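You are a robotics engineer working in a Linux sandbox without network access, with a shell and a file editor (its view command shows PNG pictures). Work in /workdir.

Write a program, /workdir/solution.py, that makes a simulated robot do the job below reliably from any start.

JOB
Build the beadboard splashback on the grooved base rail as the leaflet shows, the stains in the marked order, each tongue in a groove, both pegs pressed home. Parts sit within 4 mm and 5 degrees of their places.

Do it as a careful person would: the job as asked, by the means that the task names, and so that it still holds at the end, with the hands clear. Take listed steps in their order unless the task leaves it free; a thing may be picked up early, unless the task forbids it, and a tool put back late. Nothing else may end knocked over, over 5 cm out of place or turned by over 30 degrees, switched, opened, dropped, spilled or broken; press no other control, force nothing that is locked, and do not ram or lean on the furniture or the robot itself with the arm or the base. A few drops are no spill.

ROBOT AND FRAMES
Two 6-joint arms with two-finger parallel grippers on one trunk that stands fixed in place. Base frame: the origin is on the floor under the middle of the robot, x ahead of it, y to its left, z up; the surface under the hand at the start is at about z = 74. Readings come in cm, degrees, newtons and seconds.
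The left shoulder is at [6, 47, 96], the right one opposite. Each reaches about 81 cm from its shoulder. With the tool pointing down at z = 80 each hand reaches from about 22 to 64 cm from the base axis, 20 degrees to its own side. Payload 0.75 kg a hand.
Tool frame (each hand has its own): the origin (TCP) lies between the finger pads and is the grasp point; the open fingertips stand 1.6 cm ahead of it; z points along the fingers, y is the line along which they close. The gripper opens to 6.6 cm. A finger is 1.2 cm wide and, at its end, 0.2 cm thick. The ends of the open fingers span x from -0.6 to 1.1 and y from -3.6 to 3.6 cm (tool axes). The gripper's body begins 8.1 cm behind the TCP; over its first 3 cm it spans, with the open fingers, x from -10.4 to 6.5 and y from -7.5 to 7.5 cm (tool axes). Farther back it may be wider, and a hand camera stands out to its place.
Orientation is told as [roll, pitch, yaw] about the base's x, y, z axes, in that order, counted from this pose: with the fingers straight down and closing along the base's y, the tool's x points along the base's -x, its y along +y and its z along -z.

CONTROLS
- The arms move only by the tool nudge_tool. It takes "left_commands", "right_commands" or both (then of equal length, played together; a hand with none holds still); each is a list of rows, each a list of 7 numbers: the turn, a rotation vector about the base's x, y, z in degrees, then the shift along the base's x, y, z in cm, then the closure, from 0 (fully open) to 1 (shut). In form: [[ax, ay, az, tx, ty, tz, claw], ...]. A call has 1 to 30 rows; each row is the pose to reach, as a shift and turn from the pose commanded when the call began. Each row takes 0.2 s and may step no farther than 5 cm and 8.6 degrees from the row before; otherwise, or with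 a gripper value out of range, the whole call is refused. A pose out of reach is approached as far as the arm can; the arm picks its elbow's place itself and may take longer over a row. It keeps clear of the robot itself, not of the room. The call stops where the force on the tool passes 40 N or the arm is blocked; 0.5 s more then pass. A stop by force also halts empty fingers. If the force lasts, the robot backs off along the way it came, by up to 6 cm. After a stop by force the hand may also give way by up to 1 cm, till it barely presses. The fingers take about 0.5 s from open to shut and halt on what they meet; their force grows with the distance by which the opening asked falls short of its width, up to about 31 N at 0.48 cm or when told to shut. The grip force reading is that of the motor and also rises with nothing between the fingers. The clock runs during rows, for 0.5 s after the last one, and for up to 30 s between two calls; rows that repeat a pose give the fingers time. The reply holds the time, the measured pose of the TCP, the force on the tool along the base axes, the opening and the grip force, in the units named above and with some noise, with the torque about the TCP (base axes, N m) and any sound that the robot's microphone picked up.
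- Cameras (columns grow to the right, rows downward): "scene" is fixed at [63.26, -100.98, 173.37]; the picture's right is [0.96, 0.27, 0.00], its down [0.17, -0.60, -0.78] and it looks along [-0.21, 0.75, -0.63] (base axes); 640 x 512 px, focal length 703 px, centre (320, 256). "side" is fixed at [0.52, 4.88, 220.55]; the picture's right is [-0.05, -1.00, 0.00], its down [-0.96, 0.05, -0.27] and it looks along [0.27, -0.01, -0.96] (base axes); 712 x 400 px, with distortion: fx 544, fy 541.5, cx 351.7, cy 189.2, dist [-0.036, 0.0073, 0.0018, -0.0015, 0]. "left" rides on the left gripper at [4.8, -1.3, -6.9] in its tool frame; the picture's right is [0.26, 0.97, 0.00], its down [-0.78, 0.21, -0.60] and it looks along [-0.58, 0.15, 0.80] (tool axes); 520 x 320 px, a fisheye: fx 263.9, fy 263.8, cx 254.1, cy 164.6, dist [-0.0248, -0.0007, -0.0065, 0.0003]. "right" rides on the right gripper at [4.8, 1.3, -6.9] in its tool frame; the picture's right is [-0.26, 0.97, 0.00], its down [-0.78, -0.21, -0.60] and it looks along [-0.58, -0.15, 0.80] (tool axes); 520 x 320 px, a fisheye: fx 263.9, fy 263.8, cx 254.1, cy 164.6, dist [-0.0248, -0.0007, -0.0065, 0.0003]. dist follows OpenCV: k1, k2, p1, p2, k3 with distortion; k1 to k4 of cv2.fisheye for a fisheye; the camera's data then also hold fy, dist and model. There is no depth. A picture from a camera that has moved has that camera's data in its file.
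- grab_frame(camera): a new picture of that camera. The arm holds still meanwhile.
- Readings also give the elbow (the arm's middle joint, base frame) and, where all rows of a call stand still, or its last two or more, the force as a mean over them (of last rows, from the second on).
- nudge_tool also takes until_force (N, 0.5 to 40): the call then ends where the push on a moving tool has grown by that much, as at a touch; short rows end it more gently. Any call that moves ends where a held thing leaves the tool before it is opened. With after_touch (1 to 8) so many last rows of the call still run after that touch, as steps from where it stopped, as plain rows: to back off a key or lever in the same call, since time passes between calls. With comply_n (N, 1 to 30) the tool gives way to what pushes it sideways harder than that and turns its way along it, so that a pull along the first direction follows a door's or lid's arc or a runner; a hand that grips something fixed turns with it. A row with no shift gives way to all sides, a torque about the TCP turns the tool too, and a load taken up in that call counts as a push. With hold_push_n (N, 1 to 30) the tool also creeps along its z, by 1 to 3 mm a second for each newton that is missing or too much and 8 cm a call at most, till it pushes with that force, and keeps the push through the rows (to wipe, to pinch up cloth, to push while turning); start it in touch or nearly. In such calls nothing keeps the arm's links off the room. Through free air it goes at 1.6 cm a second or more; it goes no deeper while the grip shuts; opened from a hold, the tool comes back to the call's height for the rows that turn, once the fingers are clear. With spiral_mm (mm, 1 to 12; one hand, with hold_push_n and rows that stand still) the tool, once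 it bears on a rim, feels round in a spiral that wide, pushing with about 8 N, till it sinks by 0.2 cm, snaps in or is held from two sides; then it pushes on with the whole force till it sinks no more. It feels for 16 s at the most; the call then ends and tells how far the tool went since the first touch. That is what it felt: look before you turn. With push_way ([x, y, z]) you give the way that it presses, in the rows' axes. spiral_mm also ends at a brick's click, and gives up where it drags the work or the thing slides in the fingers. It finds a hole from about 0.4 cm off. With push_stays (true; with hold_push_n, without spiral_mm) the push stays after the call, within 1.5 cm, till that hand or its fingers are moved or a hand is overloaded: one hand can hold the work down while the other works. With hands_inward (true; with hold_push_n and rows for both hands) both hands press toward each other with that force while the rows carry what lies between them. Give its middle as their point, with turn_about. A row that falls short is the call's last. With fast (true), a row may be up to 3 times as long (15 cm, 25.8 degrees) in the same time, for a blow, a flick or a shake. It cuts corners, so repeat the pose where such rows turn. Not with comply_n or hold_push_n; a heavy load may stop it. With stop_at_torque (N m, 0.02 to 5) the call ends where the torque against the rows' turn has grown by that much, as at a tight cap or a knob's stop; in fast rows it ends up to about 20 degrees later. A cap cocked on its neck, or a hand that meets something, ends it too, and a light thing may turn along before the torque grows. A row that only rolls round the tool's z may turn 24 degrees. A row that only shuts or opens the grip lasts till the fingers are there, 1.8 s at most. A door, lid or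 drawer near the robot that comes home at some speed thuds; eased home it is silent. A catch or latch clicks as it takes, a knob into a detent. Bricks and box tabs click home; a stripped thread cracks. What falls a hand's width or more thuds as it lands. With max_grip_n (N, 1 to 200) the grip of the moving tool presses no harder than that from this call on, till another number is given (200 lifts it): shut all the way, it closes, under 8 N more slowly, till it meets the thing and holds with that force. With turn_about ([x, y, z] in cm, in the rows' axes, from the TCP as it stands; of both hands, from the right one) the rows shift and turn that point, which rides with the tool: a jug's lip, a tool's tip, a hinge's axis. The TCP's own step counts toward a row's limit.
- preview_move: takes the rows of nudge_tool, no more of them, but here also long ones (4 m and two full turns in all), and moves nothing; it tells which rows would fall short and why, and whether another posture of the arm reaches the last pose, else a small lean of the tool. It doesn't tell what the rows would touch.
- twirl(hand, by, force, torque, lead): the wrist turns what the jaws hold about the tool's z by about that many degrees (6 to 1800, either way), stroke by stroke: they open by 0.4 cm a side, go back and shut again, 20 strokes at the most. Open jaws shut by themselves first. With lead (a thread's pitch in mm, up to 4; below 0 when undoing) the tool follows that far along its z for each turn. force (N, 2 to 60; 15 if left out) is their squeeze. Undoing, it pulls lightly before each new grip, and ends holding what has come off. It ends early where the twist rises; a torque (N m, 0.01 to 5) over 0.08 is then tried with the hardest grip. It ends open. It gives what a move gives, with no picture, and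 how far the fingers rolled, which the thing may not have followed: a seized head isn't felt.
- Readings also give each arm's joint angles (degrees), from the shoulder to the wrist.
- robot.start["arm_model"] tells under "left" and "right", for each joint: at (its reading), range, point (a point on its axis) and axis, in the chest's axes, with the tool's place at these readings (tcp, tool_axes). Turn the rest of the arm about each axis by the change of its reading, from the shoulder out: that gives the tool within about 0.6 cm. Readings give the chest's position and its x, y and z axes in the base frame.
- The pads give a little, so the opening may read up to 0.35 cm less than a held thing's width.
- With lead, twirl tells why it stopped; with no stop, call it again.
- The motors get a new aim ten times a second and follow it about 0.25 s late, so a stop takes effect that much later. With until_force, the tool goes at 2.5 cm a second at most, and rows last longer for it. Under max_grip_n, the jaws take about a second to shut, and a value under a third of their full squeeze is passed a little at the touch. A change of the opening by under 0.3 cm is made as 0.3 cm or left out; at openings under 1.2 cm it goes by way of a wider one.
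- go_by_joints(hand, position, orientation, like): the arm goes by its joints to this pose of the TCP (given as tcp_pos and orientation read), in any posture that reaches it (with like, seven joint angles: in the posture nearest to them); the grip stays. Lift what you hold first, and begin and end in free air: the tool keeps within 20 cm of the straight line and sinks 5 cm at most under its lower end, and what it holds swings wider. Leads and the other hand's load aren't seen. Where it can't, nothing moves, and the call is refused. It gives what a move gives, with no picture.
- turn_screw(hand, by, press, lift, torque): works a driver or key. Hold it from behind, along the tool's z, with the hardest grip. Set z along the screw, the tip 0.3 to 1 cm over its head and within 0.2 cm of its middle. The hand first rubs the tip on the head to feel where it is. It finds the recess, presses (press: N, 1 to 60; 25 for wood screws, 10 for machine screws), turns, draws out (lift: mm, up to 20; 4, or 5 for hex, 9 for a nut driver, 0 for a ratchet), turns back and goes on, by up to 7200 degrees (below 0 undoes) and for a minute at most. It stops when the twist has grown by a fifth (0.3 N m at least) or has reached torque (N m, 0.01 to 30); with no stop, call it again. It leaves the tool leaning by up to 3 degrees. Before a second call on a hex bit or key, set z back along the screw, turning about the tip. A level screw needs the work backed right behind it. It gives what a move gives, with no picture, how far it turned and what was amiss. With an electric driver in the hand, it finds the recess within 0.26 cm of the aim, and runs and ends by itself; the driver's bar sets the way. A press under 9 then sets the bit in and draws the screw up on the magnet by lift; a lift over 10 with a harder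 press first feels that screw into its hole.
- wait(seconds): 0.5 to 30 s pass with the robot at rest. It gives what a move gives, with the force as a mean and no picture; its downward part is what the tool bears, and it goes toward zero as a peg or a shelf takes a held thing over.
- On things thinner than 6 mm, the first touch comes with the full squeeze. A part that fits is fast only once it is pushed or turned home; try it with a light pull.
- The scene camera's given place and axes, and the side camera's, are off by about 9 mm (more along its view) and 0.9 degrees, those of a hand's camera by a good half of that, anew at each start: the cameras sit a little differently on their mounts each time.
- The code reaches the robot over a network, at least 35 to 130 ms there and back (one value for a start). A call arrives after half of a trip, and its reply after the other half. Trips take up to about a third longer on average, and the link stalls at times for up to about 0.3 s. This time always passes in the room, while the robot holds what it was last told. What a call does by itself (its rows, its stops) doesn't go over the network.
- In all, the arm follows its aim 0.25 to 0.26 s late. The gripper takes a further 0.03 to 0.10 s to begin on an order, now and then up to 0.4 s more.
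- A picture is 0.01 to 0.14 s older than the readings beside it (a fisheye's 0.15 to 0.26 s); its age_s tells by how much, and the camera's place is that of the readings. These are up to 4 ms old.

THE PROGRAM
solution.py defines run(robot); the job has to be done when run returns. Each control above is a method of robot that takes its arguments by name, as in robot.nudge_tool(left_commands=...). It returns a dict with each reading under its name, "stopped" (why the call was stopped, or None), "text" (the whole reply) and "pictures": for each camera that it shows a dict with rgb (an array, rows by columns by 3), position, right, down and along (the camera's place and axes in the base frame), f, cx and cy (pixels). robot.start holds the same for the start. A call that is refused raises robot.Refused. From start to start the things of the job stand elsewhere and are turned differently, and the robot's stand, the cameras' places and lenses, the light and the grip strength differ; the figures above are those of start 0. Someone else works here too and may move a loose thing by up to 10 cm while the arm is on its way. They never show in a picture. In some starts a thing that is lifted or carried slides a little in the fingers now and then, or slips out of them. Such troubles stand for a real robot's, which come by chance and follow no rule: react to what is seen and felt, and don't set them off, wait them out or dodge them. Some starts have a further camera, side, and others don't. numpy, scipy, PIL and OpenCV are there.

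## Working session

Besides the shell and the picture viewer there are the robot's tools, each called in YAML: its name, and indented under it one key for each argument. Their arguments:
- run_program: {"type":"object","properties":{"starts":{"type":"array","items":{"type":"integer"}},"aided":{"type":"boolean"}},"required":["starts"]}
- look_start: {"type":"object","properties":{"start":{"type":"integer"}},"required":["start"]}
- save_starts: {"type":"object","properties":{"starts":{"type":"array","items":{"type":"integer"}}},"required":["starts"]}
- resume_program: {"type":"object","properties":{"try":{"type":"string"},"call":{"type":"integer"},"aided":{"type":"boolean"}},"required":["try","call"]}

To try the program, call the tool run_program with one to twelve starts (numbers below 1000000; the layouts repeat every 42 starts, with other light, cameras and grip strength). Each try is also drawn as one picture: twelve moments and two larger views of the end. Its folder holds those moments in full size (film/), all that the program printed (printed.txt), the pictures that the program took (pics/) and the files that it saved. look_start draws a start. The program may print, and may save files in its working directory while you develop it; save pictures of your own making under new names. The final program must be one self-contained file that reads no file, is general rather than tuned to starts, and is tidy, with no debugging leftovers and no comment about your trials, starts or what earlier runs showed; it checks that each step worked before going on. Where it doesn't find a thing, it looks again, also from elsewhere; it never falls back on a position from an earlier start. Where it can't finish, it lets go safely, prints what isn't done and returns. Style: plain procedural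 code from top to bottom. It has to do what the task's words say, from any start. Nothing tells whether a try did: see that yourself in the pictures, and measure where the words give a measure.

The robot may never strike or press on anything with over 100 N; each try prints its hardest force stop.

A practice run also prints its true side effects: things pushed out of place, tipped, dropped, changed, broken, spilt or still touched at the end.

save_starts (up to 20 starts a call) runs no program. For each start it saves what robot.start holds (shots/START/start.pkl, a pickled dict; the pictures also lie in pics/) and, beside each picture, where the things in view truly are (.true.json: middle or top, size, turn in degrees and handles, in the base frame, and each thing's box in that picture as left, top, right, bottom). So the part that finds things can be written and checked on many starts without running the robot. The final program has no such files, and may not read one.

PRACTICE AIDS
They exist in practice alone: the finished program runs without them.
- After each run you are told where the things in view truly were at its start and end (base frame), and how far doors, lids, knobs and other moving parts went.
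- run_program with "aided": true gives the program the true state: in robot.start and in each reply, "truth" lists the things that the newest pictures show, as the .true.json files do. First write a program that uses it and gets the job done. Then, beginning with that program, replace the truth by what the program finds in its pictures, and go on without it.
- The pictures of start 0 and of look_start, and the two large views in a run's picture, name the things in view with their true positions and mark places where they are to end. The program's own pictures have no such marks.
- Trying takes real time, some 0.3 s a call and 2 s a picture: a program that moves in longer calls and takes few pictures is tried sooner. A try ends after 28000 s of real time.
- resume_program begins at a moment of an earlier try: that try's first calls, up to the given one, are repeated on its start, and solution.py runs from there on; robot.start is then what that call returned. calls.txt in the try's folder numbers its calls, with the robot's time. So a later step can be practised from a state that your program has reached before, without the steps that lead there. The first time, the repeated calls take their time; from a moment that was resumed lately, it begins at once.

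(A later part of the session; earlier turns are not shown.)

```bash
cd /workdir; cat src/pa_handle.py src/pc_main.py
```

```text
# ---------------------------------------------------------------- picking up and handing over

def refit(shots, thing, doubts, enough=0.8):
    """Fits the thing to the pictures, with ever wider doubts about its pose, and tells how well the best one fits."""
    before, best = thing.T, (0.3, thing.T)
    for doubt in doubts:
        thing.T = before
        share = fit_outline(shots, thing, thing, doubt).share
        if share > best[0] + 0.05:
            best = (share, thing.T)
        if share > enough:
            break
    thing.T = best[1]
    return best[0] if best[1] is not before else 0.0


def turn_to_fit(shots, post, doubt):
    """Fits the tongued post with its tongue on either side, keeps the better, and tells whether that is the other side."""
    fits = []
    for T in (post.T, post.T @ shift(0.2) @ spin(2, np.pi)):
        post.T = T
        fits.append((fit_outline(shots, post, post, doubt).share, post.T))
    turned = fits[1][0] > fits[0][0]
    post.T = fits[int(turned)][1]
    return turned


def confirm(shots, thing, doubts):
    """Fits the thing to the pictures once more; it is a setback if it, or anything else, has left its place on the table."""
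    if thing.where != "lost" and refit(shots, thing, doubts) < 0.55 and thing.where == "table" and not thing.stayed:
        thing.where = "lost"
    if lost_things() and thing.where != "hand":
        raise Setback(f"the {lost_things()[0].kind} is no longer where it was")


def seat_in_fingers(arm, thing, grasp):
    """Notes that the arm holds the thing, squared up and centred by the pads."""
    now = inv(tool_pose(arm)) @ thing.T
    now = twist(np.r_[0, 0, 0, np.cross(now[:3, :3] @ grasp.G[:3, 1], [0, 1, 0])]) @ now
    now[1, 3] = inv(grasp.G)[1, 3]
    arm.held, arm.grip, arm.grasp, thing.where = thing, now, grasp, "hand"
    thing.T = tool_pose(arm) @ arm.grip


def holders():
    return [arm for arm in state.arms if arm.held]


def holding(arm):
    """The grasp with which the arm truly holds its thing."""
    return Record(**{**vars(arm.grasp), "G": inv(arm.grip)})


def close_on(arms, thing, grasps, doubts):
    """Comes up to the thing, looks at it once more, and grips it."""
    for arm, grasp in zip(arms, grasps):
        set_fingers([arm], min(arm.opening, grasp.opening))
        travel(arm, solve(arm, thing.T @ grasp.G @ BACK_OFF[-1]))
        set_fingers([arm], grasp.opening)
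    confirm([take_shot(arm) for arm in arms], thing, doubts)
    straight(arms, [thing.T @ grasp.G @ BACK_OFF[-2] for grasp in grasps], 1.5)
    straight(arms, [thing.T @ grasp.G for grasp in grasps], 0.7)
    if thing.kind == "peg":
        touch_table(arms[0])
    set_fingers(arms, 0)
    if any(not -0.3 < arm.width - grasp.thickness < 0.3 for arm, grasp in zip(arms, grasps)):
        back_off(arms, grasps[0].opening)
        raise Setback(f"the fingers missed the {thing.kind}")
    seen = thing.T
    for arm, grasp in zip(arms, grasps):
        below_table = min(gap(tool_pose(arm), seen @ grasp.G)[2], 0) * (thing.kind == "peg")
        thing.T = shift(z=below_table) @ seen
        seat_in_fingers(arm, thing, grasp)


def back_off(arms, opening):
    """Opens the fingers and draws them back."""
    for arm in arms:
        arm.held = None
    set_fingers(arms, opening)
    straight(arms, [aimed_pose(arm) @ BACK_OFF[-1] for arm in arms], 1.5)


def let_go(arms, where):
    arms[0].held.where = where
    back_off(arms, arms[0].grasp.opening)


def lies_flat(thing):
    return abs(thing.T[2, :3]).max() > np.cos(2 * DEG) and thing.T[2, 3] < TABLE + 2


def lying_doubts(thing):
    """How a thing may lie on the table otherwise than thought: a little, or having been shifted."""
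    if not lies_flat(thing):
        return [spread_of(thing.T, (size, size, size), (4 * size, 4 * size, 8 * size)) for size in (0.25, 0.8)]
    turn = 10 if thing.kind == "peg" else 3
    return [spread_of(np.eye(4), (size, size, 0.02), (0.1, 0.1, turn * (size + 0.3))) for size in (0.3, 1.0)]


def pick_up(arms, thing, grasps):
    standing = [spread_of(np.eye(4), (0.2, 0.2, 0.02), (0.7, 0.7, 1))]
    close_on(arms, thing, grasps, lying_doubts(thing) if thing.where == "table" else standing)
    straight(arms, [shift(z=4.5) @ aimed_pose(arm) for arm in arms], 1.2)


def grip_doubts(arm):
    """How the thing may sit otherwise than thought: a little, or having slid."""
    sizes = ((0.15, 5), (0.3, 16)) if arm.held.kind == "peg" else ((0.25, 2), (0.6, 6), (1.2, 14))
    return [spread_about(tool_pose(arm) @ shift(z=1), (slide, 0.05, slide), (0.5, turn, 1), arm.held) for slide, turn in sizes]


def measure_grip(arms, shots):
    """Finds from pictures how the thing sits in the fingers, and tells whether they showed it."""
    thing = arms[0].held
    share = refit(shots, thing, grip_doubts(arms[0]))
    for arm in arms:
        arm.grip = inv(tool_pose(arm)) @ thing.T
    return share > 0


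def choose_meeting(giver, plan, level, to_beat):
    """The taker's grasp and the giver's joint readings for a handover, with at most level more to follow; or None."""
    thing, taker, held = giver.held, other(giver), holding(giver)
    allow_handovers(plan, level)
    costs = handover_costs(giver, held, reach_costs(giver, [held], MEETINGS)[0], plan, level, 0.2)
    costs[costs >= to_beat] = np.inf
    costs += 0.05 * np.argsort(np.argsort(costs, 1), 1)
    for best in np.argsort(costs, axis=None)[:min(600, np.isfinite(costs).sum())]:
        g, m = np.unravel_index(best, costs.shape)
        grasp, meeting = plan.grasps[g], MEETINGS[m]
        giving, taking = solve(giver, meeting @ held.G @ BACK_OFF), solve(taker, meeting @ grasp.G @ BACK_OFF)
        if not np.isfinite(strain(np.r_[giving, taking])).all():
            continue
        posed = Record(**{**vars(giver), "joints": giving[0]})
        if (free_way(giver, giving[:1]).min() > 2 and clearance(giver, giving, OPENING, obstacles(thing)).min() > 2
                and clearance(taker, taking, grasp.opening, obstacles(thing) + body_of(posed)).min() > 0.3):
            return grasp, giving[0]
    return None


def hand_over(giver, grasp, joints):
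    """Holds the thing out at these joint readings; the other hand looks at it from the side, and takes it with this grasp."""
    thing, taker = giver.held, other(giver)
    travel(giver, joints)
    own = take_shot(giver)
    side = tool_pose(giver)[:3, 1]
    side *= np.sign(side @ (taker.shoulder + 20 * UP - thing.T[:3, 3]))
    measure_grip([giver], [own, look_at(taker, thing.T[:3, 3], side @ state.fixture.T[:3, :3], 22, thing)])
    close_on([taker], thing, [grasp], grip_doubts(giver)[:1])
    back_off([giver], giver.grasp.opening)
    rest(giver)


def fetch(thing, plan):
    """Gets the thing into a hand that can bring it in; returns that arm and the best way in for it."""
    if thing.where != "hand":
        make_room(thing)
        arm, grasp = choose_pick(thing, plan)
        rest(other(arm))
        pick_up([arm], thing, [grasp])
    for left in range(plan.levels)[::-1]:
        arm = holders()[0]
        costs = way_costs(arm, thing, [holding(arm)], plan)
        meeting = choose_meeting(arm, plan, left - 1, costs.min() - 1) if left and costs.min() > 5 else None
        if meeting is None:
            break
        hand_over(arm, *meeting)
    if np.isinf(costs.min()):
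        raise Setback(f"the {thing.kind} cannot be brought in as it is held")
    return arm, plan.ways[costs.argmin()]


def carry_to(arm, T):
    travel(arm, solve(arm, T @ inv(arm.grip)))


def move_thing(arms, T, pace=1.0, touching=False):
    return straight(arms, [T @ inv(arm.grip) for arm in arms], pace, touching)


# ---------------------------------------------------------------- the job

TRIES = 10


def look_closely(thing, toward):
    """A close picture of a lying thing from the side that toward (in the base's axes) points to."""
    shot = look_at(nearer_arm(thing.T[:3, 3]), thing.T[:3, 3], state.fixture.T[:3, :3].T @ toward, 18, thing)
    confirm([shot], thing, lying_doubts(thing))
    return shot


def settle_groove(thing):
    """Looks for the groove in the narrow sides of a lying post or board, turns its pose to suit, and tells if it saw one."""
    front = -np.sign(thing.T[:3, 0] @ (1, 0, -2))
    for side in (front, -front):
        seen = groove_shade(look_closely(thing, side * thing.T[:3, 0] + 1.1 * UP), thing, side) > 0.15
        if seen:
            break
    thing.T = thing.T @ spin(2, np.pi * (side > 0))
    return seen


def settle_tongue(post):
    """Turns the pose of the lying tongued post so that the tongue is on the side where pictures from above show it."""
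    along = post.T[:3, 2]
    turn_to_fit([look_closely(post, UP + slant * along) for slant in (-0.5, 0.1)], post, lying_doubts(post)[0])


def seats_under(thing):
    """The places in the racks and the panel, close to where the thing was last, in which it may have come to stand."""
    x = (inv(state.fixture.T) @ thing.T)[0, 3]
    turned = spin(2, np.pi * (thing.T[:3, 0] @ state.fixture.T[:3, 0] < 0))
    seat = {"board": in_panel(x, 0, SLOT_FLOOR + 8), "cap": in_panel(0, 0, CAP_TOP - 1.1),
            "peg": in_panel(np.sign(x) * POST_X, 0, CAP_TOP)}.get(thing.kind, in_panel(np.sign(x) * POST_X, 0, POST_Z))
    seats = [(seat, "panel")] + [(slot, "rack") for slot in free_slots() if thing.kind == "board"]
    return [(T @ turned, where) for T, where in seats if norm((T - thing.T)[:2, 3]) < 3 and thing.T[2, 2] > 0.9]


def search(thing):
    """Finds a lost thing: standing or lying around where it was last seen, else anywhere on the table."""
    last = thing.T[:3, 3] * (1, 1, 0) + TABLE * UP
    arm = nearer_arm(last)
    for thing.T, thing.where in seats_under(thing):
        distance = 14 if thing.kind == "peg" else 22
        shots = [look_at(arm, thing.T[:3, 3], (aside, -1, 0.7), distance, thing) for aside in (-0.4, 0.4)]
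        if refit(shots, thing, standing_doubts(thing, thing.T)) > 0.55:
            return
        thing.where = "lost"
    rest(other(arm))
    shots = [look_at(arm, last, toward, 30) for toward in ((-0.6, -0.3, 1), (0.6, -0.3, 1), (0, 0.3, 1))]
    if not find_on_table(shots, thing, True) and not find_on_table(shots + look_over_table(), thing, True):
        raise Setback(f"the {thing.kind} is nowhere to be seen")
    thing.stayed = norm(thing.T[:2, 3] - last[:2]) < 0.5
    if thing.kind in ("grooved post", "board"):
        settle_groove(thing)
    if thing.kind == "tongued post":
        settle_tongue(thing)


def release_slipped():
    """Where a grip has given way: counts its thing as lost, and takes the opened hands up and away from it."""
    arms = holders()
    if any(abs(arm.width - arm.grasp.thickness + 0.1) > 0.5 for arm in arms):
        arms[0].held.where = "lost"
        for arm in arms:
            arm.held = None
        set_fingers(arms, arms[0].grasp.opening)
        straight(arms, [shift(z=3) @ aimed_pose(arm) @ BACK_OFF[2] for arm in arms], touching=True)


def recover(afresh):
    """After a setback: finds what is lost, and takes the free hands aside; if afresh, a held thing is put down first."""
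    release_slipped()
    for lost in lost_things():
        search(lost)
    if afresh and len(holders()) == 1:
        set_aside(holders()[0].held)
    for arm in state.arms:
        if not arm.held:
            rest(arm)


def attempt(action, thing, *details):
    """Does one step of the job with a thing, beginning it anew after a setback."""
    for tried in range(TRIES):
        try:
            if tried or lost_things():
                recover(afresh=tried % 3 == 2)
            result = action(thing, *details)
            for arm in state.arms:
                arm.failed_at.clear()
            return result
        except (Setback, ValueError, state.robot.Refused) as setback:
            reason = str(setback)
            for arm in state.arms:
                arm.failed_at.append(arm.joints)
            if thing.where == "table":
                thing.where = "lost"
    raise GiveUp(reason)


def take_stock():
    """Finds everything on the table, and returns the stains that the rail's marks ask for."""
    pictures = state.robot.start["pictures"]
    find_fixture([pictures[name] for name in ("scene", "side") if name in pictures])
    shots = survey()
    for place, score in likely_places(table_map(shots), "leaflet", 1):
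        add_thing("leaflet", place @ spin(0, -30 * DEG), "fixed")
    for kind in ("cap", "grooved post", "grooved post", "peg", "peg"):
        find_on_table(shots, add_thing(kind, in_panel(0, -12), "lost"))
    marks = match_stains(shots)
    posts = sorted(things_of("grooved post"), key=lambda post: post.T[1, 3])
    tongued = next((mate for post, mate in zip(posts, posts[::-1]) if attempt(settle_groove, post)), None)
    if tongued is None:
        raise GiveUp("neither post shows a groove")
    tongued.kind, tongued.shape = "tongued post", SHAPES["tongued post"]
    attempt(settle_tongue, tongued)
    return marks


def next_board(stain, index):
    """The board of this stain that is handiest for this place: from the rack on its side, from the front."""
    boards = [board for board in things_of("board") if board.where == "rack" and board.stain == stain]
    if not boards:
        raise GiveUp(f"there is no {stain} board left")
    return min(boards, key=lambda board: abs(board.T[1, 3] - in_panel(board_x(index))[1, 3]) + board.T[0, 3])


def ready_cap(cap):
    """Brings the cap to the front of the rail, if the standing panel would keep the hands from it."""
    if cap.where == "hand" or cap_grasps(cap, cap_way(cap.T), once_built(cap))[1] > 8:
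        park_cap(cap)


def ready_peg(peg):
    """Brings the peg to the front of the rail, if the standing panel would keep the hands from it."""
    lying = peg.where == "table"
    if lying and pick_costs(peg, once_built(peg)).min() < 1.5 and (inv(state.fixture.T) @ peg.T)[1, 3] < 0:
        return
    if lying and pick_costs(peg, obstacles(peg)).min() >= 4:
        board = min((each for each in things_of("board") if each.where == "rack"),
                    key=lambda each: abs(each.T[1, 3] - 3 * peg.T[1, 3]) + 2 * each.T[0, 3])
        attempt(sweep_peg, board, peg)
        if board.where != "rack":
            attempt(rack_again, board)
    park_peg(peg)


def build(open_steps):
    """Builds the splashback in the leaflet's order, striking each step off the list once it is checked."""
    marks = take_stock()
    cap = things_of("cap")[0]
    state.things.sort(key=lambda thing: -thing.T[1, 3])
    attempt(ready_cap, cap)
    for peg in things_of("peg"):
        attempt(ready_peg, peg)
    attempt(stand_post, things_of("tongued post")[0], -1)
    open_steps.pop(0)
    for index, stain in enumerate(marks):
        attempt(set_board, next_board(stain, index), index)
        open_steps.pop(0)
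    attempt(stand_post, things_of("grooved post")[0], 1)
    open_steps.pop(0)
    attempt(put_cap, cap)
    open_steps.pop(0)
    for peg in things_of("peg"):
        attempt(set_peg, peg)
        open_steps.pop(0)


def free_hands():
    """Puts down whatever is still held: in a proper place if that can be done, else straight below."""
    try:
        release_slipped()
        if len(holders()) == 1:
            set_aside(holders()[0].held)
    finally:
        if holders():
            put_down(holders())


def as_far_as_possible(action, *details):
    """Does something, and returns what kept it from being finished, if anything did."""
    try:
        action(*details)
    except Exception as reason:
        return str(reason) or type(reason).__name__
    return None


def run(robot):
    state.robot = robot
    state.things = []
    state.arms = [make_arm(robot.start, name) for name in ("left", "right")]
    for arm in state.arms:
        begin_calibration(arm, robot.start["pictures"][arm.name])
    open_steps = ["left post", *(f"board {n + 1}" for n in range(BOARD_COUNT)), "right post", "cap", "left peg", "right peg"]
    reason = as_far_as_possible(build, open_steps)
    print(f"Not done: {', '.join(open_steps)} ({reason})." if reason else "The splashback is built.")
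    as_far_as_possible(free_hands)
    as_far_as_possible(set_fingers, state.arms, OPENING)
    for arm in state.arms:
        if as_far_as_possible(rest, arm):
            print(f"The {arm.name} arm could not be taken aside.")
```

```bash
cd /workdir; sed -n 1,290p src/pb_fit.py
```

```text
# ---------------------------------------------------------------- putting parts in

def off_place(T, goal):
    """How far T is from goal: sideways, in height, and in degrees."""
    v = gap(T, goal)
    return norm(v[:2]), v[2], norm(v[3:]) / DEG


def watch(arm, target, distance=24.0):
    """A picture by the other hand's camera of what this arm works on."""
    return look_at(other(arm), target, (0.5 * arm.side, -0.9, 0.4), distance, arm.held)


def follow(arms, way, allowed=0.6):
    """Takes the held thing along a way in, and tells whether nothing held it back by more than is allowed."""
    for T in way[-2::-1]:
        reply = move_thing(arms, T, 0.45, touching=True)
        if reply["stopped"] or max(gap(tool_pose(arm) @ arm.grip, T)[2] for arm in arms) > allowed:
            return False
    return True


def hold_over(arm, way):
    """Takes the held thing to the start of its way in, once both cameras have shown how it sits in the fingers."""
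    carry_to(arm, way[-1])
    own = take_shot(arm)
    if not measure_grip([arm], [own, watch(arm, arm.held.T[:3, 3] - 3 * UP)]):
        raise Setback(f"the cameras do not show the {arm.held.kind} in the hand")
    move_thing([arm], way[-1])


def lower_in(arm, way, where="panel"):
    """Brings the held thing in along the way, under the other hand's camera, and lets go of it once it stands."""
    thing = arm.held
    for aside in (0, 0, 0.17, -0.17, 0.35, -0.35):
        hold_over(arm, way)
        follow([arm], shift(*aside * state.fixture.T[:3, 1]) @ way)
        measure_grip([arm], [take_shot(other(arm))])
        sideways, height, turn = off_place(thing.T, way[0])
        if height < 1.0 and sideways < 1.2 and turn < 8:
            let_go([arm], where)
            return
        straight([arm], [shift(z=way[-1, 2, 3] - thing.T[2, 3]) @ aimed_pose(arm)], 0.7)
    raise Setback(f"the {thing.kind} does not go in")


def standing_doubts(thing, seat):
    """How a part that stands in a seat may lean or be shifted."""
    foot = seat @ shift(z=thing.shape.boxes[:, 0, 2].min())
    return [spread_about(foot, (size, 0.05, 0.5 * size), (3 * size, 4 * size, size), thing) for size in (0.25, 0.8)]


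def inspect(thing, goal, shots):
    """Finds in the pictures how a part stands that should be at goal, and tells how far it is from there."""
    if not refit(shots, thing, standing_doubts(thing, goal)):
        thing.where = "lost"
        raise Setback(f"the {thing.kind} is not to be seen in its place")
    return off_place(thing.T, goal)


def make_way(arm, tools):
    """Takes the other arm aside if it stands near any of these poses of the tool."""
    path = solve(arm, tools)
    if (clearance(arm, path, arm.width, body_of(other(arm))) < clearance(arm, path, arm.width, [])).any():
        rest(other(arm))


def come_up(arm, T, way, run_up):
    """Takes the shut fingertips along way till they are just short of the pose T, and tells by how much they stay behind."""
    start, end = shift(*-run_up * way) @ T, shift(*-0.8 * way) @ T
    set_fingers([arm], 0)
    make_way(arm, between(start, shift(*2 * way) @ T))
    travel(arm, solve(arm, start))
    straight([arm], [end], 0.7, touching=True)
    return gap(end, tool_pose(arm))[:3] @ way


def press_down(thing, point, force):
    """Presses straight down on a level face of the thing, which is to end at point; returns the arm that did."""
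    arm, T, cost = choose_poke(shift(*point) @ spin(0, np.pi), (0.6, 0.6), 0, (0, 15, 30, 45), 3, obstacles(thing))
    if np.isinf(cost):
        raise Setback(f"no fingertip reaches the {thing.kind}")
    come_up(arm, T, -UP, 3)
    for share in (0.4, 0.7, 1, 1):
        u = solve(arm, shift(z=max(gap(tool_pose(arm), T)[2] - 0.4, 0)) @ T)
        wrench = -share * force * np.r_[UP, np.cross(1.6 * T[:3, 2], UP)]
        if glide([arm], [[u + wrench @ jacobian(arm, u) / STIFFNESS]], 0.4, touching=True)["stopped"]:
            break
    straight([arm], [shift(z=3) @ T])
    return arm


def rub_in(arm, T, way, press, rub):
    """Presses the fingertips along way to press cm beyond the pose T, while they rub to and fro by rub."""
    depths = np.linspace(-0.8, press, 29)[1:]
    sways = np.sin(np.arange(28) * np.pi / 4) * (depths > 0)
    path = solve(arm, np.array([shift(*depth * way + sway * rub) @ T for depth, sway in zip(depths, sways)]))
    send([arm], [path[np.isfinite(strain(path))]], True)


def stands_in_mortise(post, goal):
    sideways, height, turn = off_place(post.T, goal)
    return post.where == "panel" and sideways < 0.4 and height < 0.3 and turn < 3


def stand_post(post, side):
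    """Stands a post in its mortise; the second one leans out as it goes in, to take the last tongue from below."""
    goal = in_panel(side * POST_X, 0, POST_Z)
    if not stands_in_mortise(post, goal):
        stations = ((0, -0.2, 0), (0, 2.4, 0), (0, 3.9, 0), (0, 6.5, 0)) if side < 0 else (
            (0, -0.2, 0), (0, 1, 0), (-0.1, 2.1, 0), (0, 2.2, 6), (0, 3.9, 6), (1.0, 6.5, 6))
        way = np.array([goal @ shift(x, 0, height - 8.85) @ spin(1, lean * DEG) @ shift(z=8.85) for x, height, lean in stations])
        arm, way = fetch(post, make_plan(post, [way], [0]))
        lower_in(arm, way)
        post.T = goal
        inspect(post, goal, [take_shot(other(arm))])
    if not stands_in_mortise(post, goal):
        raise Setback(f"the {post.kind} does not stand upright in its mortise")
    post.T = goal


def stands_in_slot(board):
    T = inv(state.fixture.T) @ board.T
    return board.where == "panel" and abs(T[1, 3]) < 0.7 and T[2, 3] < SLOT_FLOOR + 8.9 and T[2, 2] > 0.98


def push_board(board, goal, press, rub):
    """Pushes a board along the slot, low on its tongue, to goal or as near as one arm reaches; returns that arm."""
    along = goal[:3, 0]
    space = max(gap(board.T, goal)[:3] @ along, 0)
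    for short in np.arange(0, max(space - 1, 0.1), 2):
        end, run_up = goal @ shift(short), space - short + 1.7
        face = end @ shift(2.4, 0, RAIL_TOP - SLOT_FLOOR - 6.3) @ spin(1, -np.pi / 2)
        pushed = Record(T=end @ shift(-1.0), shape=board.shape)
        arm, T, cost = choose_poke(face, (1.2, 0.25), 0.7, (0, 20, 35, 50, 65, 80, 95), run_up, obstacles(board) + [pushed])
        if np.isfinite(cost):
            behind = come_up(arm, T, -along, run_up)
            if behind < 1.5 and not short:
                rub_in(arm, T, -along, press, rub * goal[:3, 1])
            behind = max(gap(T, tool_pose(arm))[:3] @ -along, 0)
            board.T = end @ shift(behind)
            straight([arm], [shift(*(behind + 2.5) * along) @ T])
            if behind > 2:
                raise Setback("a board jams in the slot")
            return arm
    raise Setback("no fingertip reaches the board")


def set_board(board, index):
    """Stands the board in the rail's slot, clear of the last one, and pushes it onto that one's tongue."""
    goal = in_panel(board_x(index), 0, SLOT_FLOOR + 8)
    if not stands_in_slot(board):
        gaps = [1.4] + [space for space in (3, 6, 10, 15) if board_x(index) + space < 21.5]
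        ways = [np.array([goal @ shift(space + x, 0, height) for x, height in ((0, -0.1), (0, 0.9), (0, 2.3), (1, 5))])
                for space in gaps]
        lower_in(*fetch(board, make_plan(board, ways, 0.15 * np.array(gaps))))
    for press, rub, allowed in ((2.4, 0.5, 0.18), (2.8, 0.8, 0.22), (3.2, 0.4, 0.27)):
        arm = push_board(board, goal, press, rub)
        sideways, height, turn = inspect(board, goal, [look_at(arm, board.T[:3, 3], (0.1, -1, 0.45), 22, board)])
        if sideways < allowed and height < 0.3 and turn < 2:
            board.T = goal
            return
    raise Setback("a board does not go onto the tongue")


def cap_grasps(cap, way, things):
    """A grasp near its own end of the cap for each arm, for taking it along the way, and their cost."""
    grasps, total = [], 0
    for arm in state.arms:
        end = spin(2, np.pi * (arm.side * way[0, 1, 0] < 0))
        choice = [Record(**{**vars(g), "G": end @ g.G}) for g in CAP_END_GRASPS]
        costs = handling_costs(arm, cap, choice, way, things) + handling_costs(arm, cap, choice, way[:-3:-1], things)
        grasps.append(choice[costs.argmin()])
        total += costs.min()
    return grasps, total


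def cap_way(T):
    """The cap's poses from T, straight up and over the panel, down to its place."""
    goal = in_panel(0, 0, CAP_TOP - 1.1)
    goal = goal @ spin(2, np.pi * (T[:3, 0] @ goal[:3, 0] < 0))
    over = shift(z=3.5) @ goal
    up = shift(z=over[2, 3] - T[2, 3]) @ T
    return np.r_[between(T, up, 6), between(up, over, 6), [goal]]


def take_cap(cap):
    """Picks the cap up with both hands; lays it ready first where it has to."""
    if cap.where == "hand" or np.isinf(cap_grasps(cap, cap_way(cap.T), obstacles(cap))[1]):
        park_cap(cap)
    grasps, cost = cap_grasps(cap, cap_way(cap.T), obstacles(cap))
    if np.isinf(cost):
        raise Setback("the hands cannot bring the cap to its place")
    for arm in state.arms:
        rest(arm)
    pick_up(state.arms, cap, grasps)


def lower_cap(cap):
    """Lowers the groove of the cap, held by both hands, over the posts and the boards."""
    arms = state.arms
    over, goal = cap_way(cap.T)[-2:]
    move_thing(arms, shift(z=over[2, 3] - cap.T[2, 3]) @ cap.T, 2)
    for aside in (0, 0.15, -0.15, 0.3, -0.3):
        move_thing(arms, over, 1.5)
        refit([take_shot(arm) for arm in arms], cap, [spread_of(cap.T, (size, 0.15, size), (1, 2 * size, 0.3)) for size in (0.3, 0.8)])
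        for arm in arms:
            arm.grip = inv(tool_pose(arm)) @ cap.T
        if follow(arms, shift(*aside * goal[:3, 1]) @ raised(goal, (-0.3, 0.3, 1.5, 3.5))):
            break
    move_thing(arms, goal, 0.4, touching=True)
    let_go(arms, "panel")
    cap.T = goal


def put_cap(cap):
    """Puts the cap on the posts and sees that it sits down on both."""
    if not all(arm.held for arm in state.arms):
        take_cap(cap)
    lower_cap(cap)
    goal = cap.T
    for _ in range(3):
        inspect(cap, goal, [look_at(arm, in_panel(-20 * arm.side, 0, CAP_TOP)[:3, 3], (-0.3 * arm.side, -1, 0.4), 20, cap)
                            for arm in state.arms])
        ends = apply(cap.T, [(-20, 0, 1.1), (20, 0, 1.1)])
        if ends[:, 2].max() < TABLE + CAP_TOP + 0.25 and off_place(cap.T, goal)[0] < 0.35:
            return
        press_down(cap, ends[ends[:, 2].argmax()], 18)
    raise Setback("the cap does not sit down on the posts")


PEG_TIP = (0, 0, -1.9)
PEG_TOUCHES = ((0.12, 0), (0.34, 0), (-0.08, 0), (0.22, 0.16), (0.22, -0.16), (0, 0.16), (0, -0.16), (0.55, 0), (-0.28, 0))


def arm_for(peg):
    return state.arms[things_of("peg")[1] is peg]


def hole_of(arm):
    return in_panel(-arm.side * POST_X, 0, CAP_TOP)


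def insertions(arm):
    return [raised(hole_of(arm) @ roll, (0.5, 3.1)) for roll in ROLLS]


def peg_costs(arm, peg, things):
    """For each grasp of the head: what it takes the arm to bring the peg into its own hole."""
    return np.min([handling_costs(arm, peg, HEAD_GRASPS, way, things) for way in insertions(arm)], 0)


def take_peg(peg, arm):
    """Picks the peg up by its head so that the arm can set it; lays it ready first where it has to."""
    inserting = peg_costs(arm, peg, obstacles(peg))
    if (inserting + handling_costs(arm, peg, HEAD_GRASPS, raised(peg.T))).min() > 4:
        park_peg(peg)
    costs = inserting + handling_costs(arm, peg, HEAD_GRASPS, raised(peg.T))
    if np.isinf(costs.min()):
        raise Setback("no grasp brings the peg to its hole")
    rest(other(arm))
    pick_up([arm], peg, [HEAD_GRASPS[costs.argmin()]])


def measure_peg(arm, shot):
    """Finds from the hand's own picture how the peg sits in the fingers, also if it has been turned far in them."""
    peg, fits = arm.held, []
    before = peg.T
    axis = before[:3, :3].T @ tool_pose(arm)[:3, 1]
    for turn in (0, -15, 15, -30, 30, -45, 45, -65, 65):
        peg.T = before @ shift(z=1.3) @ twist(np.r_[0, 0, 0, turn * DEG * axis]) @ shift(z=-1.3)
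        doubt = spread_about(tool_pose(arm) @ shift(z=1), (0.2, 0.08, 0.2), (1.5, 5, 1), peg)
        fit = fit_outline([shot], peg, peg, doubt)
        fits.append((fit.share * min(fit.length / 30, 1), peg.T))
        if fits[-1][0] > 0.8:
            break
    share, peg.T = max(fits, key=lambda entry: entry[0])
    if share < 0.45:
        peg.T = before
        raise Setback("the camera does not show the peg in the hand")
    arm.grip = inv(tool_pose(arm)) @ peg.T


def sight_hole(peg, arm):
    """Holds the peg upright over the arm's own hole, and returns the pose in which it would be home in it."""
    for _ in range(4):
        arm, way = fetch(peg, make_plan(peg, insertions(arm), np.zeros(len(ROLLS)), [holding(arm)]))
        carry_to(arm, way[-1])
        measure_peg(arm, take_shot(arm))
        if off_place(peg.T, way[-1])[2] < 6:
```

```bash
cd /workdir; sed -n 290,550p src/pb_fit.py
```

```text
        if off_place(peg.T, way[-1])[2] < 6:
            break
    shots = []
    for aside in (-2.5, 2.5):
        move_thing([arm], shift(*aside * tool_pose(arm)[:3, 1] * (1, 1, 0)) @ way[-1])
        shots.append(take_shot(arm))
    for shot in shots:
        shot.T = true_links(arm, shot.joints)[-1] @ camera_mount(arm)
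    return pose(way[0, :3, :3], find_hole(shots, hole_of(arm)) - 0.7 * UP)


def steady_at(arm, T):
    """Brings the held peg's tip exactly to where it is at the pose T, always from the same side; returns the aim for that."""
    aim, side = T, 0.5 * tool_pose(arm)[:3, 1] * (1, 1, 0)
    for _ in range(5):
        for offset in (side + UP, 0.4 * UP, 0 * UP):
            move_thing([arm], shift(*offset) @ aim, 0.5, touching=True)
        miss = apply(arm.held.T, PEG_TIP) - apply(T, PEG_TIP)
        if norm(miss[:2]) < 0.05:
            break
        aim = shift(*-0.8 * miss) @ aim
    return aim


def start_peg(peg, arm):
    """Sets the held peg into the arm's own hole; feels for it with light touches along the camera's line of sight."""
    rest(other(arm))
    home = sight_hole(peg, arm)
    across = unit(tool_pose(arm)[:3, 1] * (1, 1, 0))
    for along, aside in PEG_TOUCHES:
        spot = shift(*along * np.cross(across, UP) + aside * across) @ home
        aim = steady_at(arm, shift(z=2.9) @ spot)
        if follow([arm], raised(aim, (-1.5, -0.9, 0)), 0.35) or peg.T[2, 3] < home[2, 3] + 1.95:
            break
        move_thing([arm], shift(z=3.8) @ spot, 0.7)
        measure_peg(arm, take_shot(arm))
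        if off_place(peg.T, home)[2] > 12:
            raise Setback("the peg has turned in the fingers")
    else:
        raise Setback("the peg misses its hole")
    let_go([arm], "panel")
    peg.T = shift(z=1.4) @ home


def set_peg(peg):
    """Sets the peg into its hole and presses it home."""
    arm = arm_for(peg)
    if peg.where == "table":
        take_peg(peg, arm)
    if peg.where == "hand":
        start_peg(peg, arm)
    home = shift(z=TABLE + CAP_TOP - 0.7 - peg.T[2, 3]) @ peg.T
    for force in (22, 26, 30):
        press_down(peg, apply(home, [0, 0, 1.9]), force)
        peg.T = home
        _, height, _ = inspect(peg, home, [look_at(arm, home[:3, 3] + UP, (0, -1, 0.2), 13, peg)])
        if height < 0.15:
            return
    raise Setback("a peg does not go home")


# ---------------------------------------------------------------- laying things ready

def once_built(thing):
    """What will be in the way of handling the thing when the panel stands."""
    return [t for t in obstacles(thing) if t.where == "fixed" or (t.kind, t.where) == ("peg", "table")] + [
        Record(T=in_panel(0, 0, -2.3 * (thing.kind == "cap")), shape=SHAPES["panel"], kind="panel", where="panel")]


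def as_lying(thing):
    return thing.T if thing.where == "table" and lies_flat(thing) else in_panel(0) @ RESTING[thing.kind][0]


def moved_to(T, places):
    """The poses of a thing that lies at T when it is moved to these places (x, y, degrees turned)."""
    poses = spin(2, places[:, 2] * DEG) @ pose(T[:3, :3])
    poses[:, :3, 3] = apply(state.fixture.T, np.c_[places[:, :2], np.full(len(places), T[2, 3] - TABLE)])
    return poses


def room_for(thing, poses, things):
    points = apply(poses, thing.shape.skin)
    return room(points, np.zeros(points.shape[1]), things)


def pick_costs(thing, things):
    return np.array([handling_costs(arm, thing, GRASPS[thing.kind], raised(thing.T), things) for arm in state.arms])


def lay_down(thing, spots, costs, judge=None):
    """Moves a thing that lies on the table, or is held, to the best of these spots; judge adds to the cost of a spot."""
    if thing.where == "hand":
        arm = holders()[0]
        grasps = [holding(arm)]
        moves = reach_costs(arm, grasps, spots)[None]
    else:
        make_room(thing)
        picks = pick_costs(thing, obstacles(thing))
        chosen = np.unique([k for row in picks for k in np.argsort(row)[:30] if np.isfinite(row[k])])
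        grasps = [GRASPS[thing.kind][k] for k in chosen]
        moves = [row[chosen, None] + reach_costs(arm, grasps, spots) for arm, row in zip(state.arms, picks) if grasps]
    if not grasps or not len(spots):
        raise Setback(f"the {thing.kind} cannot be laid ready")
    best = np.argsort(costs + np.min(moves, (0, 1)))[:50]
    extras = costs[best] + [judge(T) if judge else 0 for T in spots[best]]
    heights = np.array([0.1, 0.4, 0.9] if thing.kind == "peg" or thing.where == "hand" else [0.1])
    ways = [raised(T, (height, 2, 4.5)) for T in spots[best] for height in heights]
    arm, way = fetch(thing, make_plan(thing, ways, np.add.outer(extras, 6 * (heights - 0.1)).ravel(), grasps))
    carry_to(arm, way[-1])
    move_thing([arm], way[0], 0.7, touching=True)
    let_go([arm], "table")
    thing.T = shift(z=-4.5) @ way[-1]
    if refit([take_shot(arm)], thing, lying_doubts(thing)) < 0.5:
        thing.where = "lost"
    if thing.where == "lost":
        search(thing)


def park_post(post, kept_free):
    """Lays a post near the table's front, clear of what is to be kept free."""
    lying = as_lying(post)
    askew = np.arctan2(lying[0, 2], lying[1, 2]) / DEG
    spots = moved_to(lying, grid(np.arange(-21, 22, 2), np.arange(-24, -17, 1.5), askew + np.array([-8, 0, 8, 172, 180, 188])))
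    spots = spots[(room_for(post, spots, obstacles(post)) > 1) & (room_for(post, spots, kept_free) > 2.8)]
    lay_down(post, spots, 0.1 * norm(spots[:, :3, 3] - post.T[:3, 3], axis=1))


def park_peg(peg, kept_free=()):
    """Lays the peg in front of the rail, if it can where the arm on its hole's side will take it."""
    spots = moved_to(as_lying(peg), grid(np.arange(-26, 27, 2), np.arange(-24, -7, 1.25), np.arange(0, 360, 30)))
    least = room_for(peg, spots, obstacles(peg) + list(kept_free))
    spots, least = spots[least > 1.3], least[least > 1.3]
    upright = [g for g in HEAD_GRASPS if g.G[1, 2] < -0.7 and abs(g.G[1, 1]) < 0.1 and g.G[2, 2] < -0.4]
    near_panel = np.maximum(0, 12 + apply(inv(state.fixture.T), spots[:, :3, 3])[:, 1])
    arm, later = arm_for(peg), once_built(peg)
    inserting = peg_costs(arm, peg, later)
    lay_down(peg, spots, np.minimum(reach_costs(arm, upright, spots).min(0), 4) + 0.4 * near_panel + AMPLE - least,
             lambda T: min((inserting + handling_costs(arm, peg, HEAD_GRASPS, raised(T), later)).min(), 5))


def crowding(cap, spots):
    """For each loose thing (rows), at which of these spots the cap would keep the fingers from it."""
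    loose = [thing for thing in obstacles(cap) if thing.where == "table"]
    return loose, np.array([room_for(cap, spots, [thing]) < (1.3 if thing.kind == "peg" else 2.4)
                            for thing in loose]).reshape(-1, len(spots))


def park_cap(cap):
    """Lays the cap in front of the rail, where both hands can take it beside the standing panel; clears that place first."""
    lying = as_lying(cap) @ spin(2, np.pi * (as_lying(cap)[:3, 0] @ cap.T[:3, 0] < 0))
    askew = gap(cap_way(lying)[-1], lying)[5] / DEG
    spots = moved_to(lying, grid((-3.4, -2, 0, 2, 3.4), np.arange(-15, -10, 1.0), askew + np.array([-3, 0, 3])))
    later = [thing for thing in once_built(cap) if thing.where != "table"]
    costs = np.array([min(cap_grasps(cap, cap_way(T), later)[1], 20) for T in spots])
    loose, crowded = crowding(cap, spots)
    best = np.argmin(costs + 2 * crowded.sum(0))
    for thing, in_the_way in zip(loose, crowded[:, best]):
        if in_the_way and cap.where == "table":
            attempt(park_peg if thing.kind == "peg" else park_post, thing, [Record(T=spots[best], shape=cap.shape)])
    free = room_for(cap, spots, obstacles(cap)) > 0.7
    lay_down(cap, spots[free], (costs + 10 * crowding(cap, spots)[1].sum(0))[free])


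def make_room(thing):
    """Where a loose neighbour keeps the fingers from a lying thing, moves that neighbour away."""
    for neighbour in obstacles(thing):
        if (thing.where == neighbour.where == "table" and np.isinf(pick_costs(thing, obstacles(thing)).min())
                and np.isfinite(pick_costs(thing, obstacles(thing, neighbour)).min())):
            moves = grid(np.arange(-9, 10, 1.5), np.arange(-9, 10, 1.5), (-4, 0, 4))
            spots = moved_to(neighbour.T, moves + (inv(state.fixture.T) @ neighbour.T)[:3, 3] * (1, 1, 0))
            free = (room_for(neighbour, spots, obstacles(neighbour)) > 0.7) & (room_for(neighbour, spots, [thing]) > 2.8)
            lay_down(neighbour, spots[free], 0.2 * norm(moves[free], axis=1))


def sweeps_for(peg):
    """Ways of an upright board that shift the peg toward where a hand can take it, and how poor each outcome is.

    The board's face pushes the peg, or its tongue ploughs the peg aside, as from close by the rail.
    """
    x, y, _ = apply(inv(state.fixture.T), apply(peg.T, [0, 0, 0.5]))
    strokes = []
    if abs(y) < 5.4 and abs(x) < 26:
        for way, slant in grid((-1, 1), (35, 45)):
            blade = spin(2, np.arctan2(-np.sign(y) * np.sin(slant * DEG), way * np.cos(slant * DEG))) @ shift(-2.4)
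            ends = [shift(x + way * along, 2.55 * np.sign(y)) @ blade for along in (-3.3, 7.5)]
            strokes.append((*ends, (x + 3 * way, 7 * np.sign(y)), -3))
    for heading, length, aside, flip in grid(np.arange(0, 360, 20) * DEG, (4, 8), (-1, 0, 1), (-0.5, 0.5)):
        frame = shift(x, y) @ spin(2, heading)
        ends = [frame @ shift(along, aside) @ spin(2, flip * np.pi) for along in (-3.8, length - 1.6)]
        strokes.append((*ends, apply(frame, [length, 0, 0])[:2], 0.5 * abs(aside)))
    for heading, side, beyond in grid(np.arange(0, 360, 15) * DEG, (-1, 1), (1.1, 2)):
        frame = shift(x, y) @ spin(2, heading)
        ends = [frame @ shift(along, -side * beyond) @ spin(2, -side * 45 * DEG) @ shift(-2.4) for along in (-2.3, 7.5)]
        strokes.append((*ends, apply(frame, [3, 3 * side, 0])[:2], 2.5 - 0.5 * beyond))
    ways, costs = [], []
    for start, end, (x, y), cost in strokes:
        start, end = (in_panel(0, 0, 8.35) @ T for T in (start, end))
        way = np.array([shift(z=5.5) @ end, end, start, shift(z=5.5) @ start])
        swept = apply(between(start, end, 2), SHAPES["board"].skin)
        if room(swept, np.zeros(swept.shape[1]), [t for t in obstacles(peg) if t.where != "hand"]).min() > 0.1:
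            spot = in_panel(x, y, 0.8)[:3, 3]
            far = min(norm((spot - arm.shoulder)[:2]) for arm in state.arms)
            free = 3 + room(spot[None, None], np.array([3.0]), [t for t in obstacles(peg) if t.where != "hand"])[0]
            ways.append(way)
            costs.append(cost + 0.6 * max(far - 60, 0) + 1.2 * max(5.5 - free, 0) + 3 * max(-22 - y, 0))
    if not ways:
        raise GiveUp("a peg lies where it cannot be swept from")
    best = np.argsort(costs)[:16]
    return [ways[k] for k in best], np.array(costs)[best] - min(costs)


def sweep_peg(board, peg):
    """Sweeps a peg that no hand can take with a board's lower end, stroke by stroke, till one can."""
    for _ in range(7):
        if pick_costs(peg, [t for t in obstacles(peg) if t.where != "hand"]).min() < 4:
            return
        arm, way = fetch(board, make_plan(board, *sweeps_for(peg)))
        hold_over(arm, way)
        make_way(arm, way @ inv(arm.grip))
        for T in way[-2::-1]:
            move_thing([arm], T, 0.5, touching=True)
        peg.T, peg.where = way[1], "lost"
        search(peg)
    raise GiveUp("a peg lies where no hand can take it")


def rack_again(board):
    """Puts the board back into a rack: leaning, one corner first, which then finds the end of the slot."""
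    if board.where == "rack":
        return
    stations = ((0, 0, 0), (0, 1.2, 0), (0.3, 2.0, 4), (0.3, 1.9, 10), (-0.7, 1.9, 10), (-0.7, 3.2, 10), (-0.7, 5, 10))
    ways = [np.array([slot @ shift(end * (2.4 + x), 0, height - 8) @ spin(1, end * lean * DEG) @ shift(-2.4 * end, 0, 8)
                      for x, height, lean in stations]) for slot in free_slots() for end in (-1, 1)]
    arm, way = fetch(board, make_plan(board, ways, np.zeros(len(ways))))
    lower_in(arm, way, "rack")
    board.T = way[0]


def set_aside(thing):
    """Frees the hand: a board goes back into a rack, anything else onto a clear spot of the table."""
    if thing.kind == "board":
        return rack_again(thing)
    places = grid(np.arange(-24, 25, 3), np.arange(-23, -7, 2), np.arange(0, 360, 15))
    spots = np.concatenate([moved_to(in_panel(0) @ resting, places) for resting in RESTING[thing.kind]])
    least = room_for(thing, spots, obstacles(thing))
    lay_down(thing, spots[least > 1], AMPLE - least[least > 1])


def put_down(arms):
    """Lowers what the hands hold till it rests on something, and lets go."""
    thing = arms[0].held
    poses = raised(thing.T, -np.arange(0, 60, 0.2))
    rests = (room_for(thing, poses, obstacles(thing)) < 0) | (apply(poses, thing.shape.skin)[..., 2].min(1) < TABLE)
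    move_thing(arms, poses[rests.argmax()], touching=True)
    let_go(arms, "lost")
```

```bash
cd /workdir; cat dev/mockall.sh; cat dev/mock*.py | head -150; ls dev
```

```text
export OMP_NUM_THREADS=1 OPENBLAS_NUM_THREADS=1
cd /workdir; echo "$@" | tr ' ' '\n' | xargs -P2 -n1 python3 dev/mock.py 2>&1
exec(open('/workdir/dev/common.py').read())
import os
LOG=[]; N=Record(calls=0,shots=0)
def send(arms,paths,touching=False,**o):
    N.calls+=1
    for a,p in zip(arms,paths):
        if not np.isfinite(p).all(): raise Setback('a pose is out of reach')
        assert len(p)<=30
        a.joints=a.aim=p[-1]
        a.width=a.opening if a.opening>0 else (a.want if a.want else 0)
        if a.opening>0: a.want=None
    for a in state.arms:
        if a.held: a.held.T=tool_pose(a)@a.grip
    return {'stopped':None}
_close=close_on
def close_on(arms,thing,grasps,d):
    global set_fingers
    sf=set_fingers
    def f(ar,o):
        for a,g in zip(arms,grasps): a.want=g.thickness-.1
        sf(ar,o)
    set_fingers=f
    try: _close(arms,thing,grasps,d)
    finally: set_fingers=sf
    LOG.append(''.join(a.name[0] for a in arms))
def take_shot(arm): N.shots+=1; return Record(joints=arm.joints)
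def refit(*a,**k): return 1
def find_hole(s,n): return n[:3,3]
def measure_peg(*a): pass
def groove_shade(s,t,side): return 1 if side<0 else 0
def search(thing):
    if thing.kind=='peg' and thing.T[2,3]>80:
        T=thing.T; w=N.way; d=unit(w[1,:3,3]-w[2,:3,3]); n=T[:3,1]*np.sign(T[:3,1]@d); c=T[:3,3]+1.4*n
        if n@d<.9: c=T[:3,3]-2.4*T[:3,0]+2*n
        thing.T=shift(c[0],c[1],74.8)@spin(2,np.random.uniform(0,6.28))@LYING; LOG.append(f'sw{apply(inv(state.fixture.T),c)[:2].round()}')
    thing.where='table'
_ho=hold_over
def hold_over(arm,way): N.way=way; _ho(arm,way)
def take_stock(): return 'bare honey bare honey walnut walnut honey bare honey bare'.split()
_rec=recover
def recover(afresh): LOG.append('!'+str(LAST[0])[:45]+'!'); _rec(afresh)
LAST=[None]
def wrap(name):
    f=globals()[name]
    def g(*a,**k):
        LOG.append({'stand_post':'|P','set_board':'|','put_cap':'|C','set_peg':'|G','park_cap':'parkC','park_peg':'parkG','park_post':'parkP','sweep_peg':'SW','rack_again':'RA'}[name])
        try: return f(*a,**k)
        except Setback as e:
            LAST[0]=e
            if os.environ.get('TB'): import traceback; traceback.print_exc(); sys.exit()
            raise
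    globals()[name]=g
for n in('stand_post','set_board','put_cap','set_peg','park_cap','park_post','park_peg','sweep_peg','rack_again'): wrap(n)
_li=lower_in
def lower_in(arm,way,*a):
    if arm.held.kind=='board' and not a:
        g=((inv(state.fixture.T)@way[0])[0,3]-board_x(sum(b.where=='panel' for b in things_of('board'))))
        if g>2: LOG.append(f'g{g:.0f}')
    _li(arm,way,*a)
class R: Refused=KeyError
def peg_axis_fix(s):
    rs=np.random.default_rng(s+int(os.environ.get('SEED',0)))
    for p in things_of('peg'): p.T=shift(*p.T[:3,3])@spin(2,rs.uniform(0,6.28))@LYING
    l=[x for x in truth_of(s) if x['name']=='leaflet']
    for c in('scene','left','right'):
        l+=[x for x in json.load(open(f'/workdir/shots/{s}/pics/000_{c}.true.json'))['things'] if x['name']=='leaflet']
    if l: add_thing('leaflet',shift(*l[0]['centre'][:2],74)@spin(2,l[0]['yaw']*DEG)@shift(y=-9.65)@spin(0,-30*DEG),'fixed')
def all_truth(s):
    out=[]
    for c in('side','scene','left','right'):
        for x in json.load(open(f'/workdir/shots/{s}/pics/000_{c}.true.json'))['things']:
            if not any(y['centre']==x['centre'] for y in out): out.append(x)
    return out
truth_of=all_truth
if __name__=='__main__':
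  for s in map(int,sys.argv[1:]):
    d=fake_world(s); peg_axis_fix(s); state.robot=R; LOG.clear(); N.calls=N.shots=0; t0=time.time()
    for a in state.arms: a.want=None
    steps=list(range(15))
    try: build(steps); r='OK'
    except (GiveUp,Setback) as e: r=f'FAIL {steps[:1]} {e}'
    except Exception as e: import traceback; r='CRASH '+traceback.format_exc()[-300:]
    print(s,d,r,' '.join(LOG).replace(' |','|').replace('| ','|')[:330],N.calls,N.shots,f'{time.time()-t0:.0f}s',__import__('resource').getrusage(0).ru_maxrss//1024,flush=True)
ba1.py
ba1_init.pkl
ba2.pkl
ba2.py
cal.pkl
common.py
ed.py
exp1.py
exp10.py
exp11.py
exp2.py
exp3.py
exp4.py
exp5.py
exp6.py
exp7.py
exp8.py
exp9.py
expA.py
expB.py
fing.pkl
fing.py
full.py
hooks.py
kin0.py
lag.pkl
lib0.py
lib1.py
mk.sh
mock.py
mockall.sh
pegshots.pkl
res.py
sheet.py
src_025
src_028
t1.py
t10.py
t11.py
t12.py
t13.py
t14.py
t15.py
t16.py
t17.py
t18.py
t19.py
t2.py
t20.py
t21.py
t22.py
t23.py
t24.py
t25.py
t26.py
t27.py
t28.py
t29.py
t3.py
t30.py
t31.py
t32.py
t33.py
t34.py
t35.py
t36.py
t37.py
t38.py
t39.py
t4.py
t40.py
t41.py
t42.py
t43.py
t44.py
t45.py
t46.py
t47.py
t48.py
t49.py
t5.py
t50.py
t51.py
t6.py
t7.py
t8.py
t9.py
trk0.py
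v.py
v2.py
vis0.py
x.py
```

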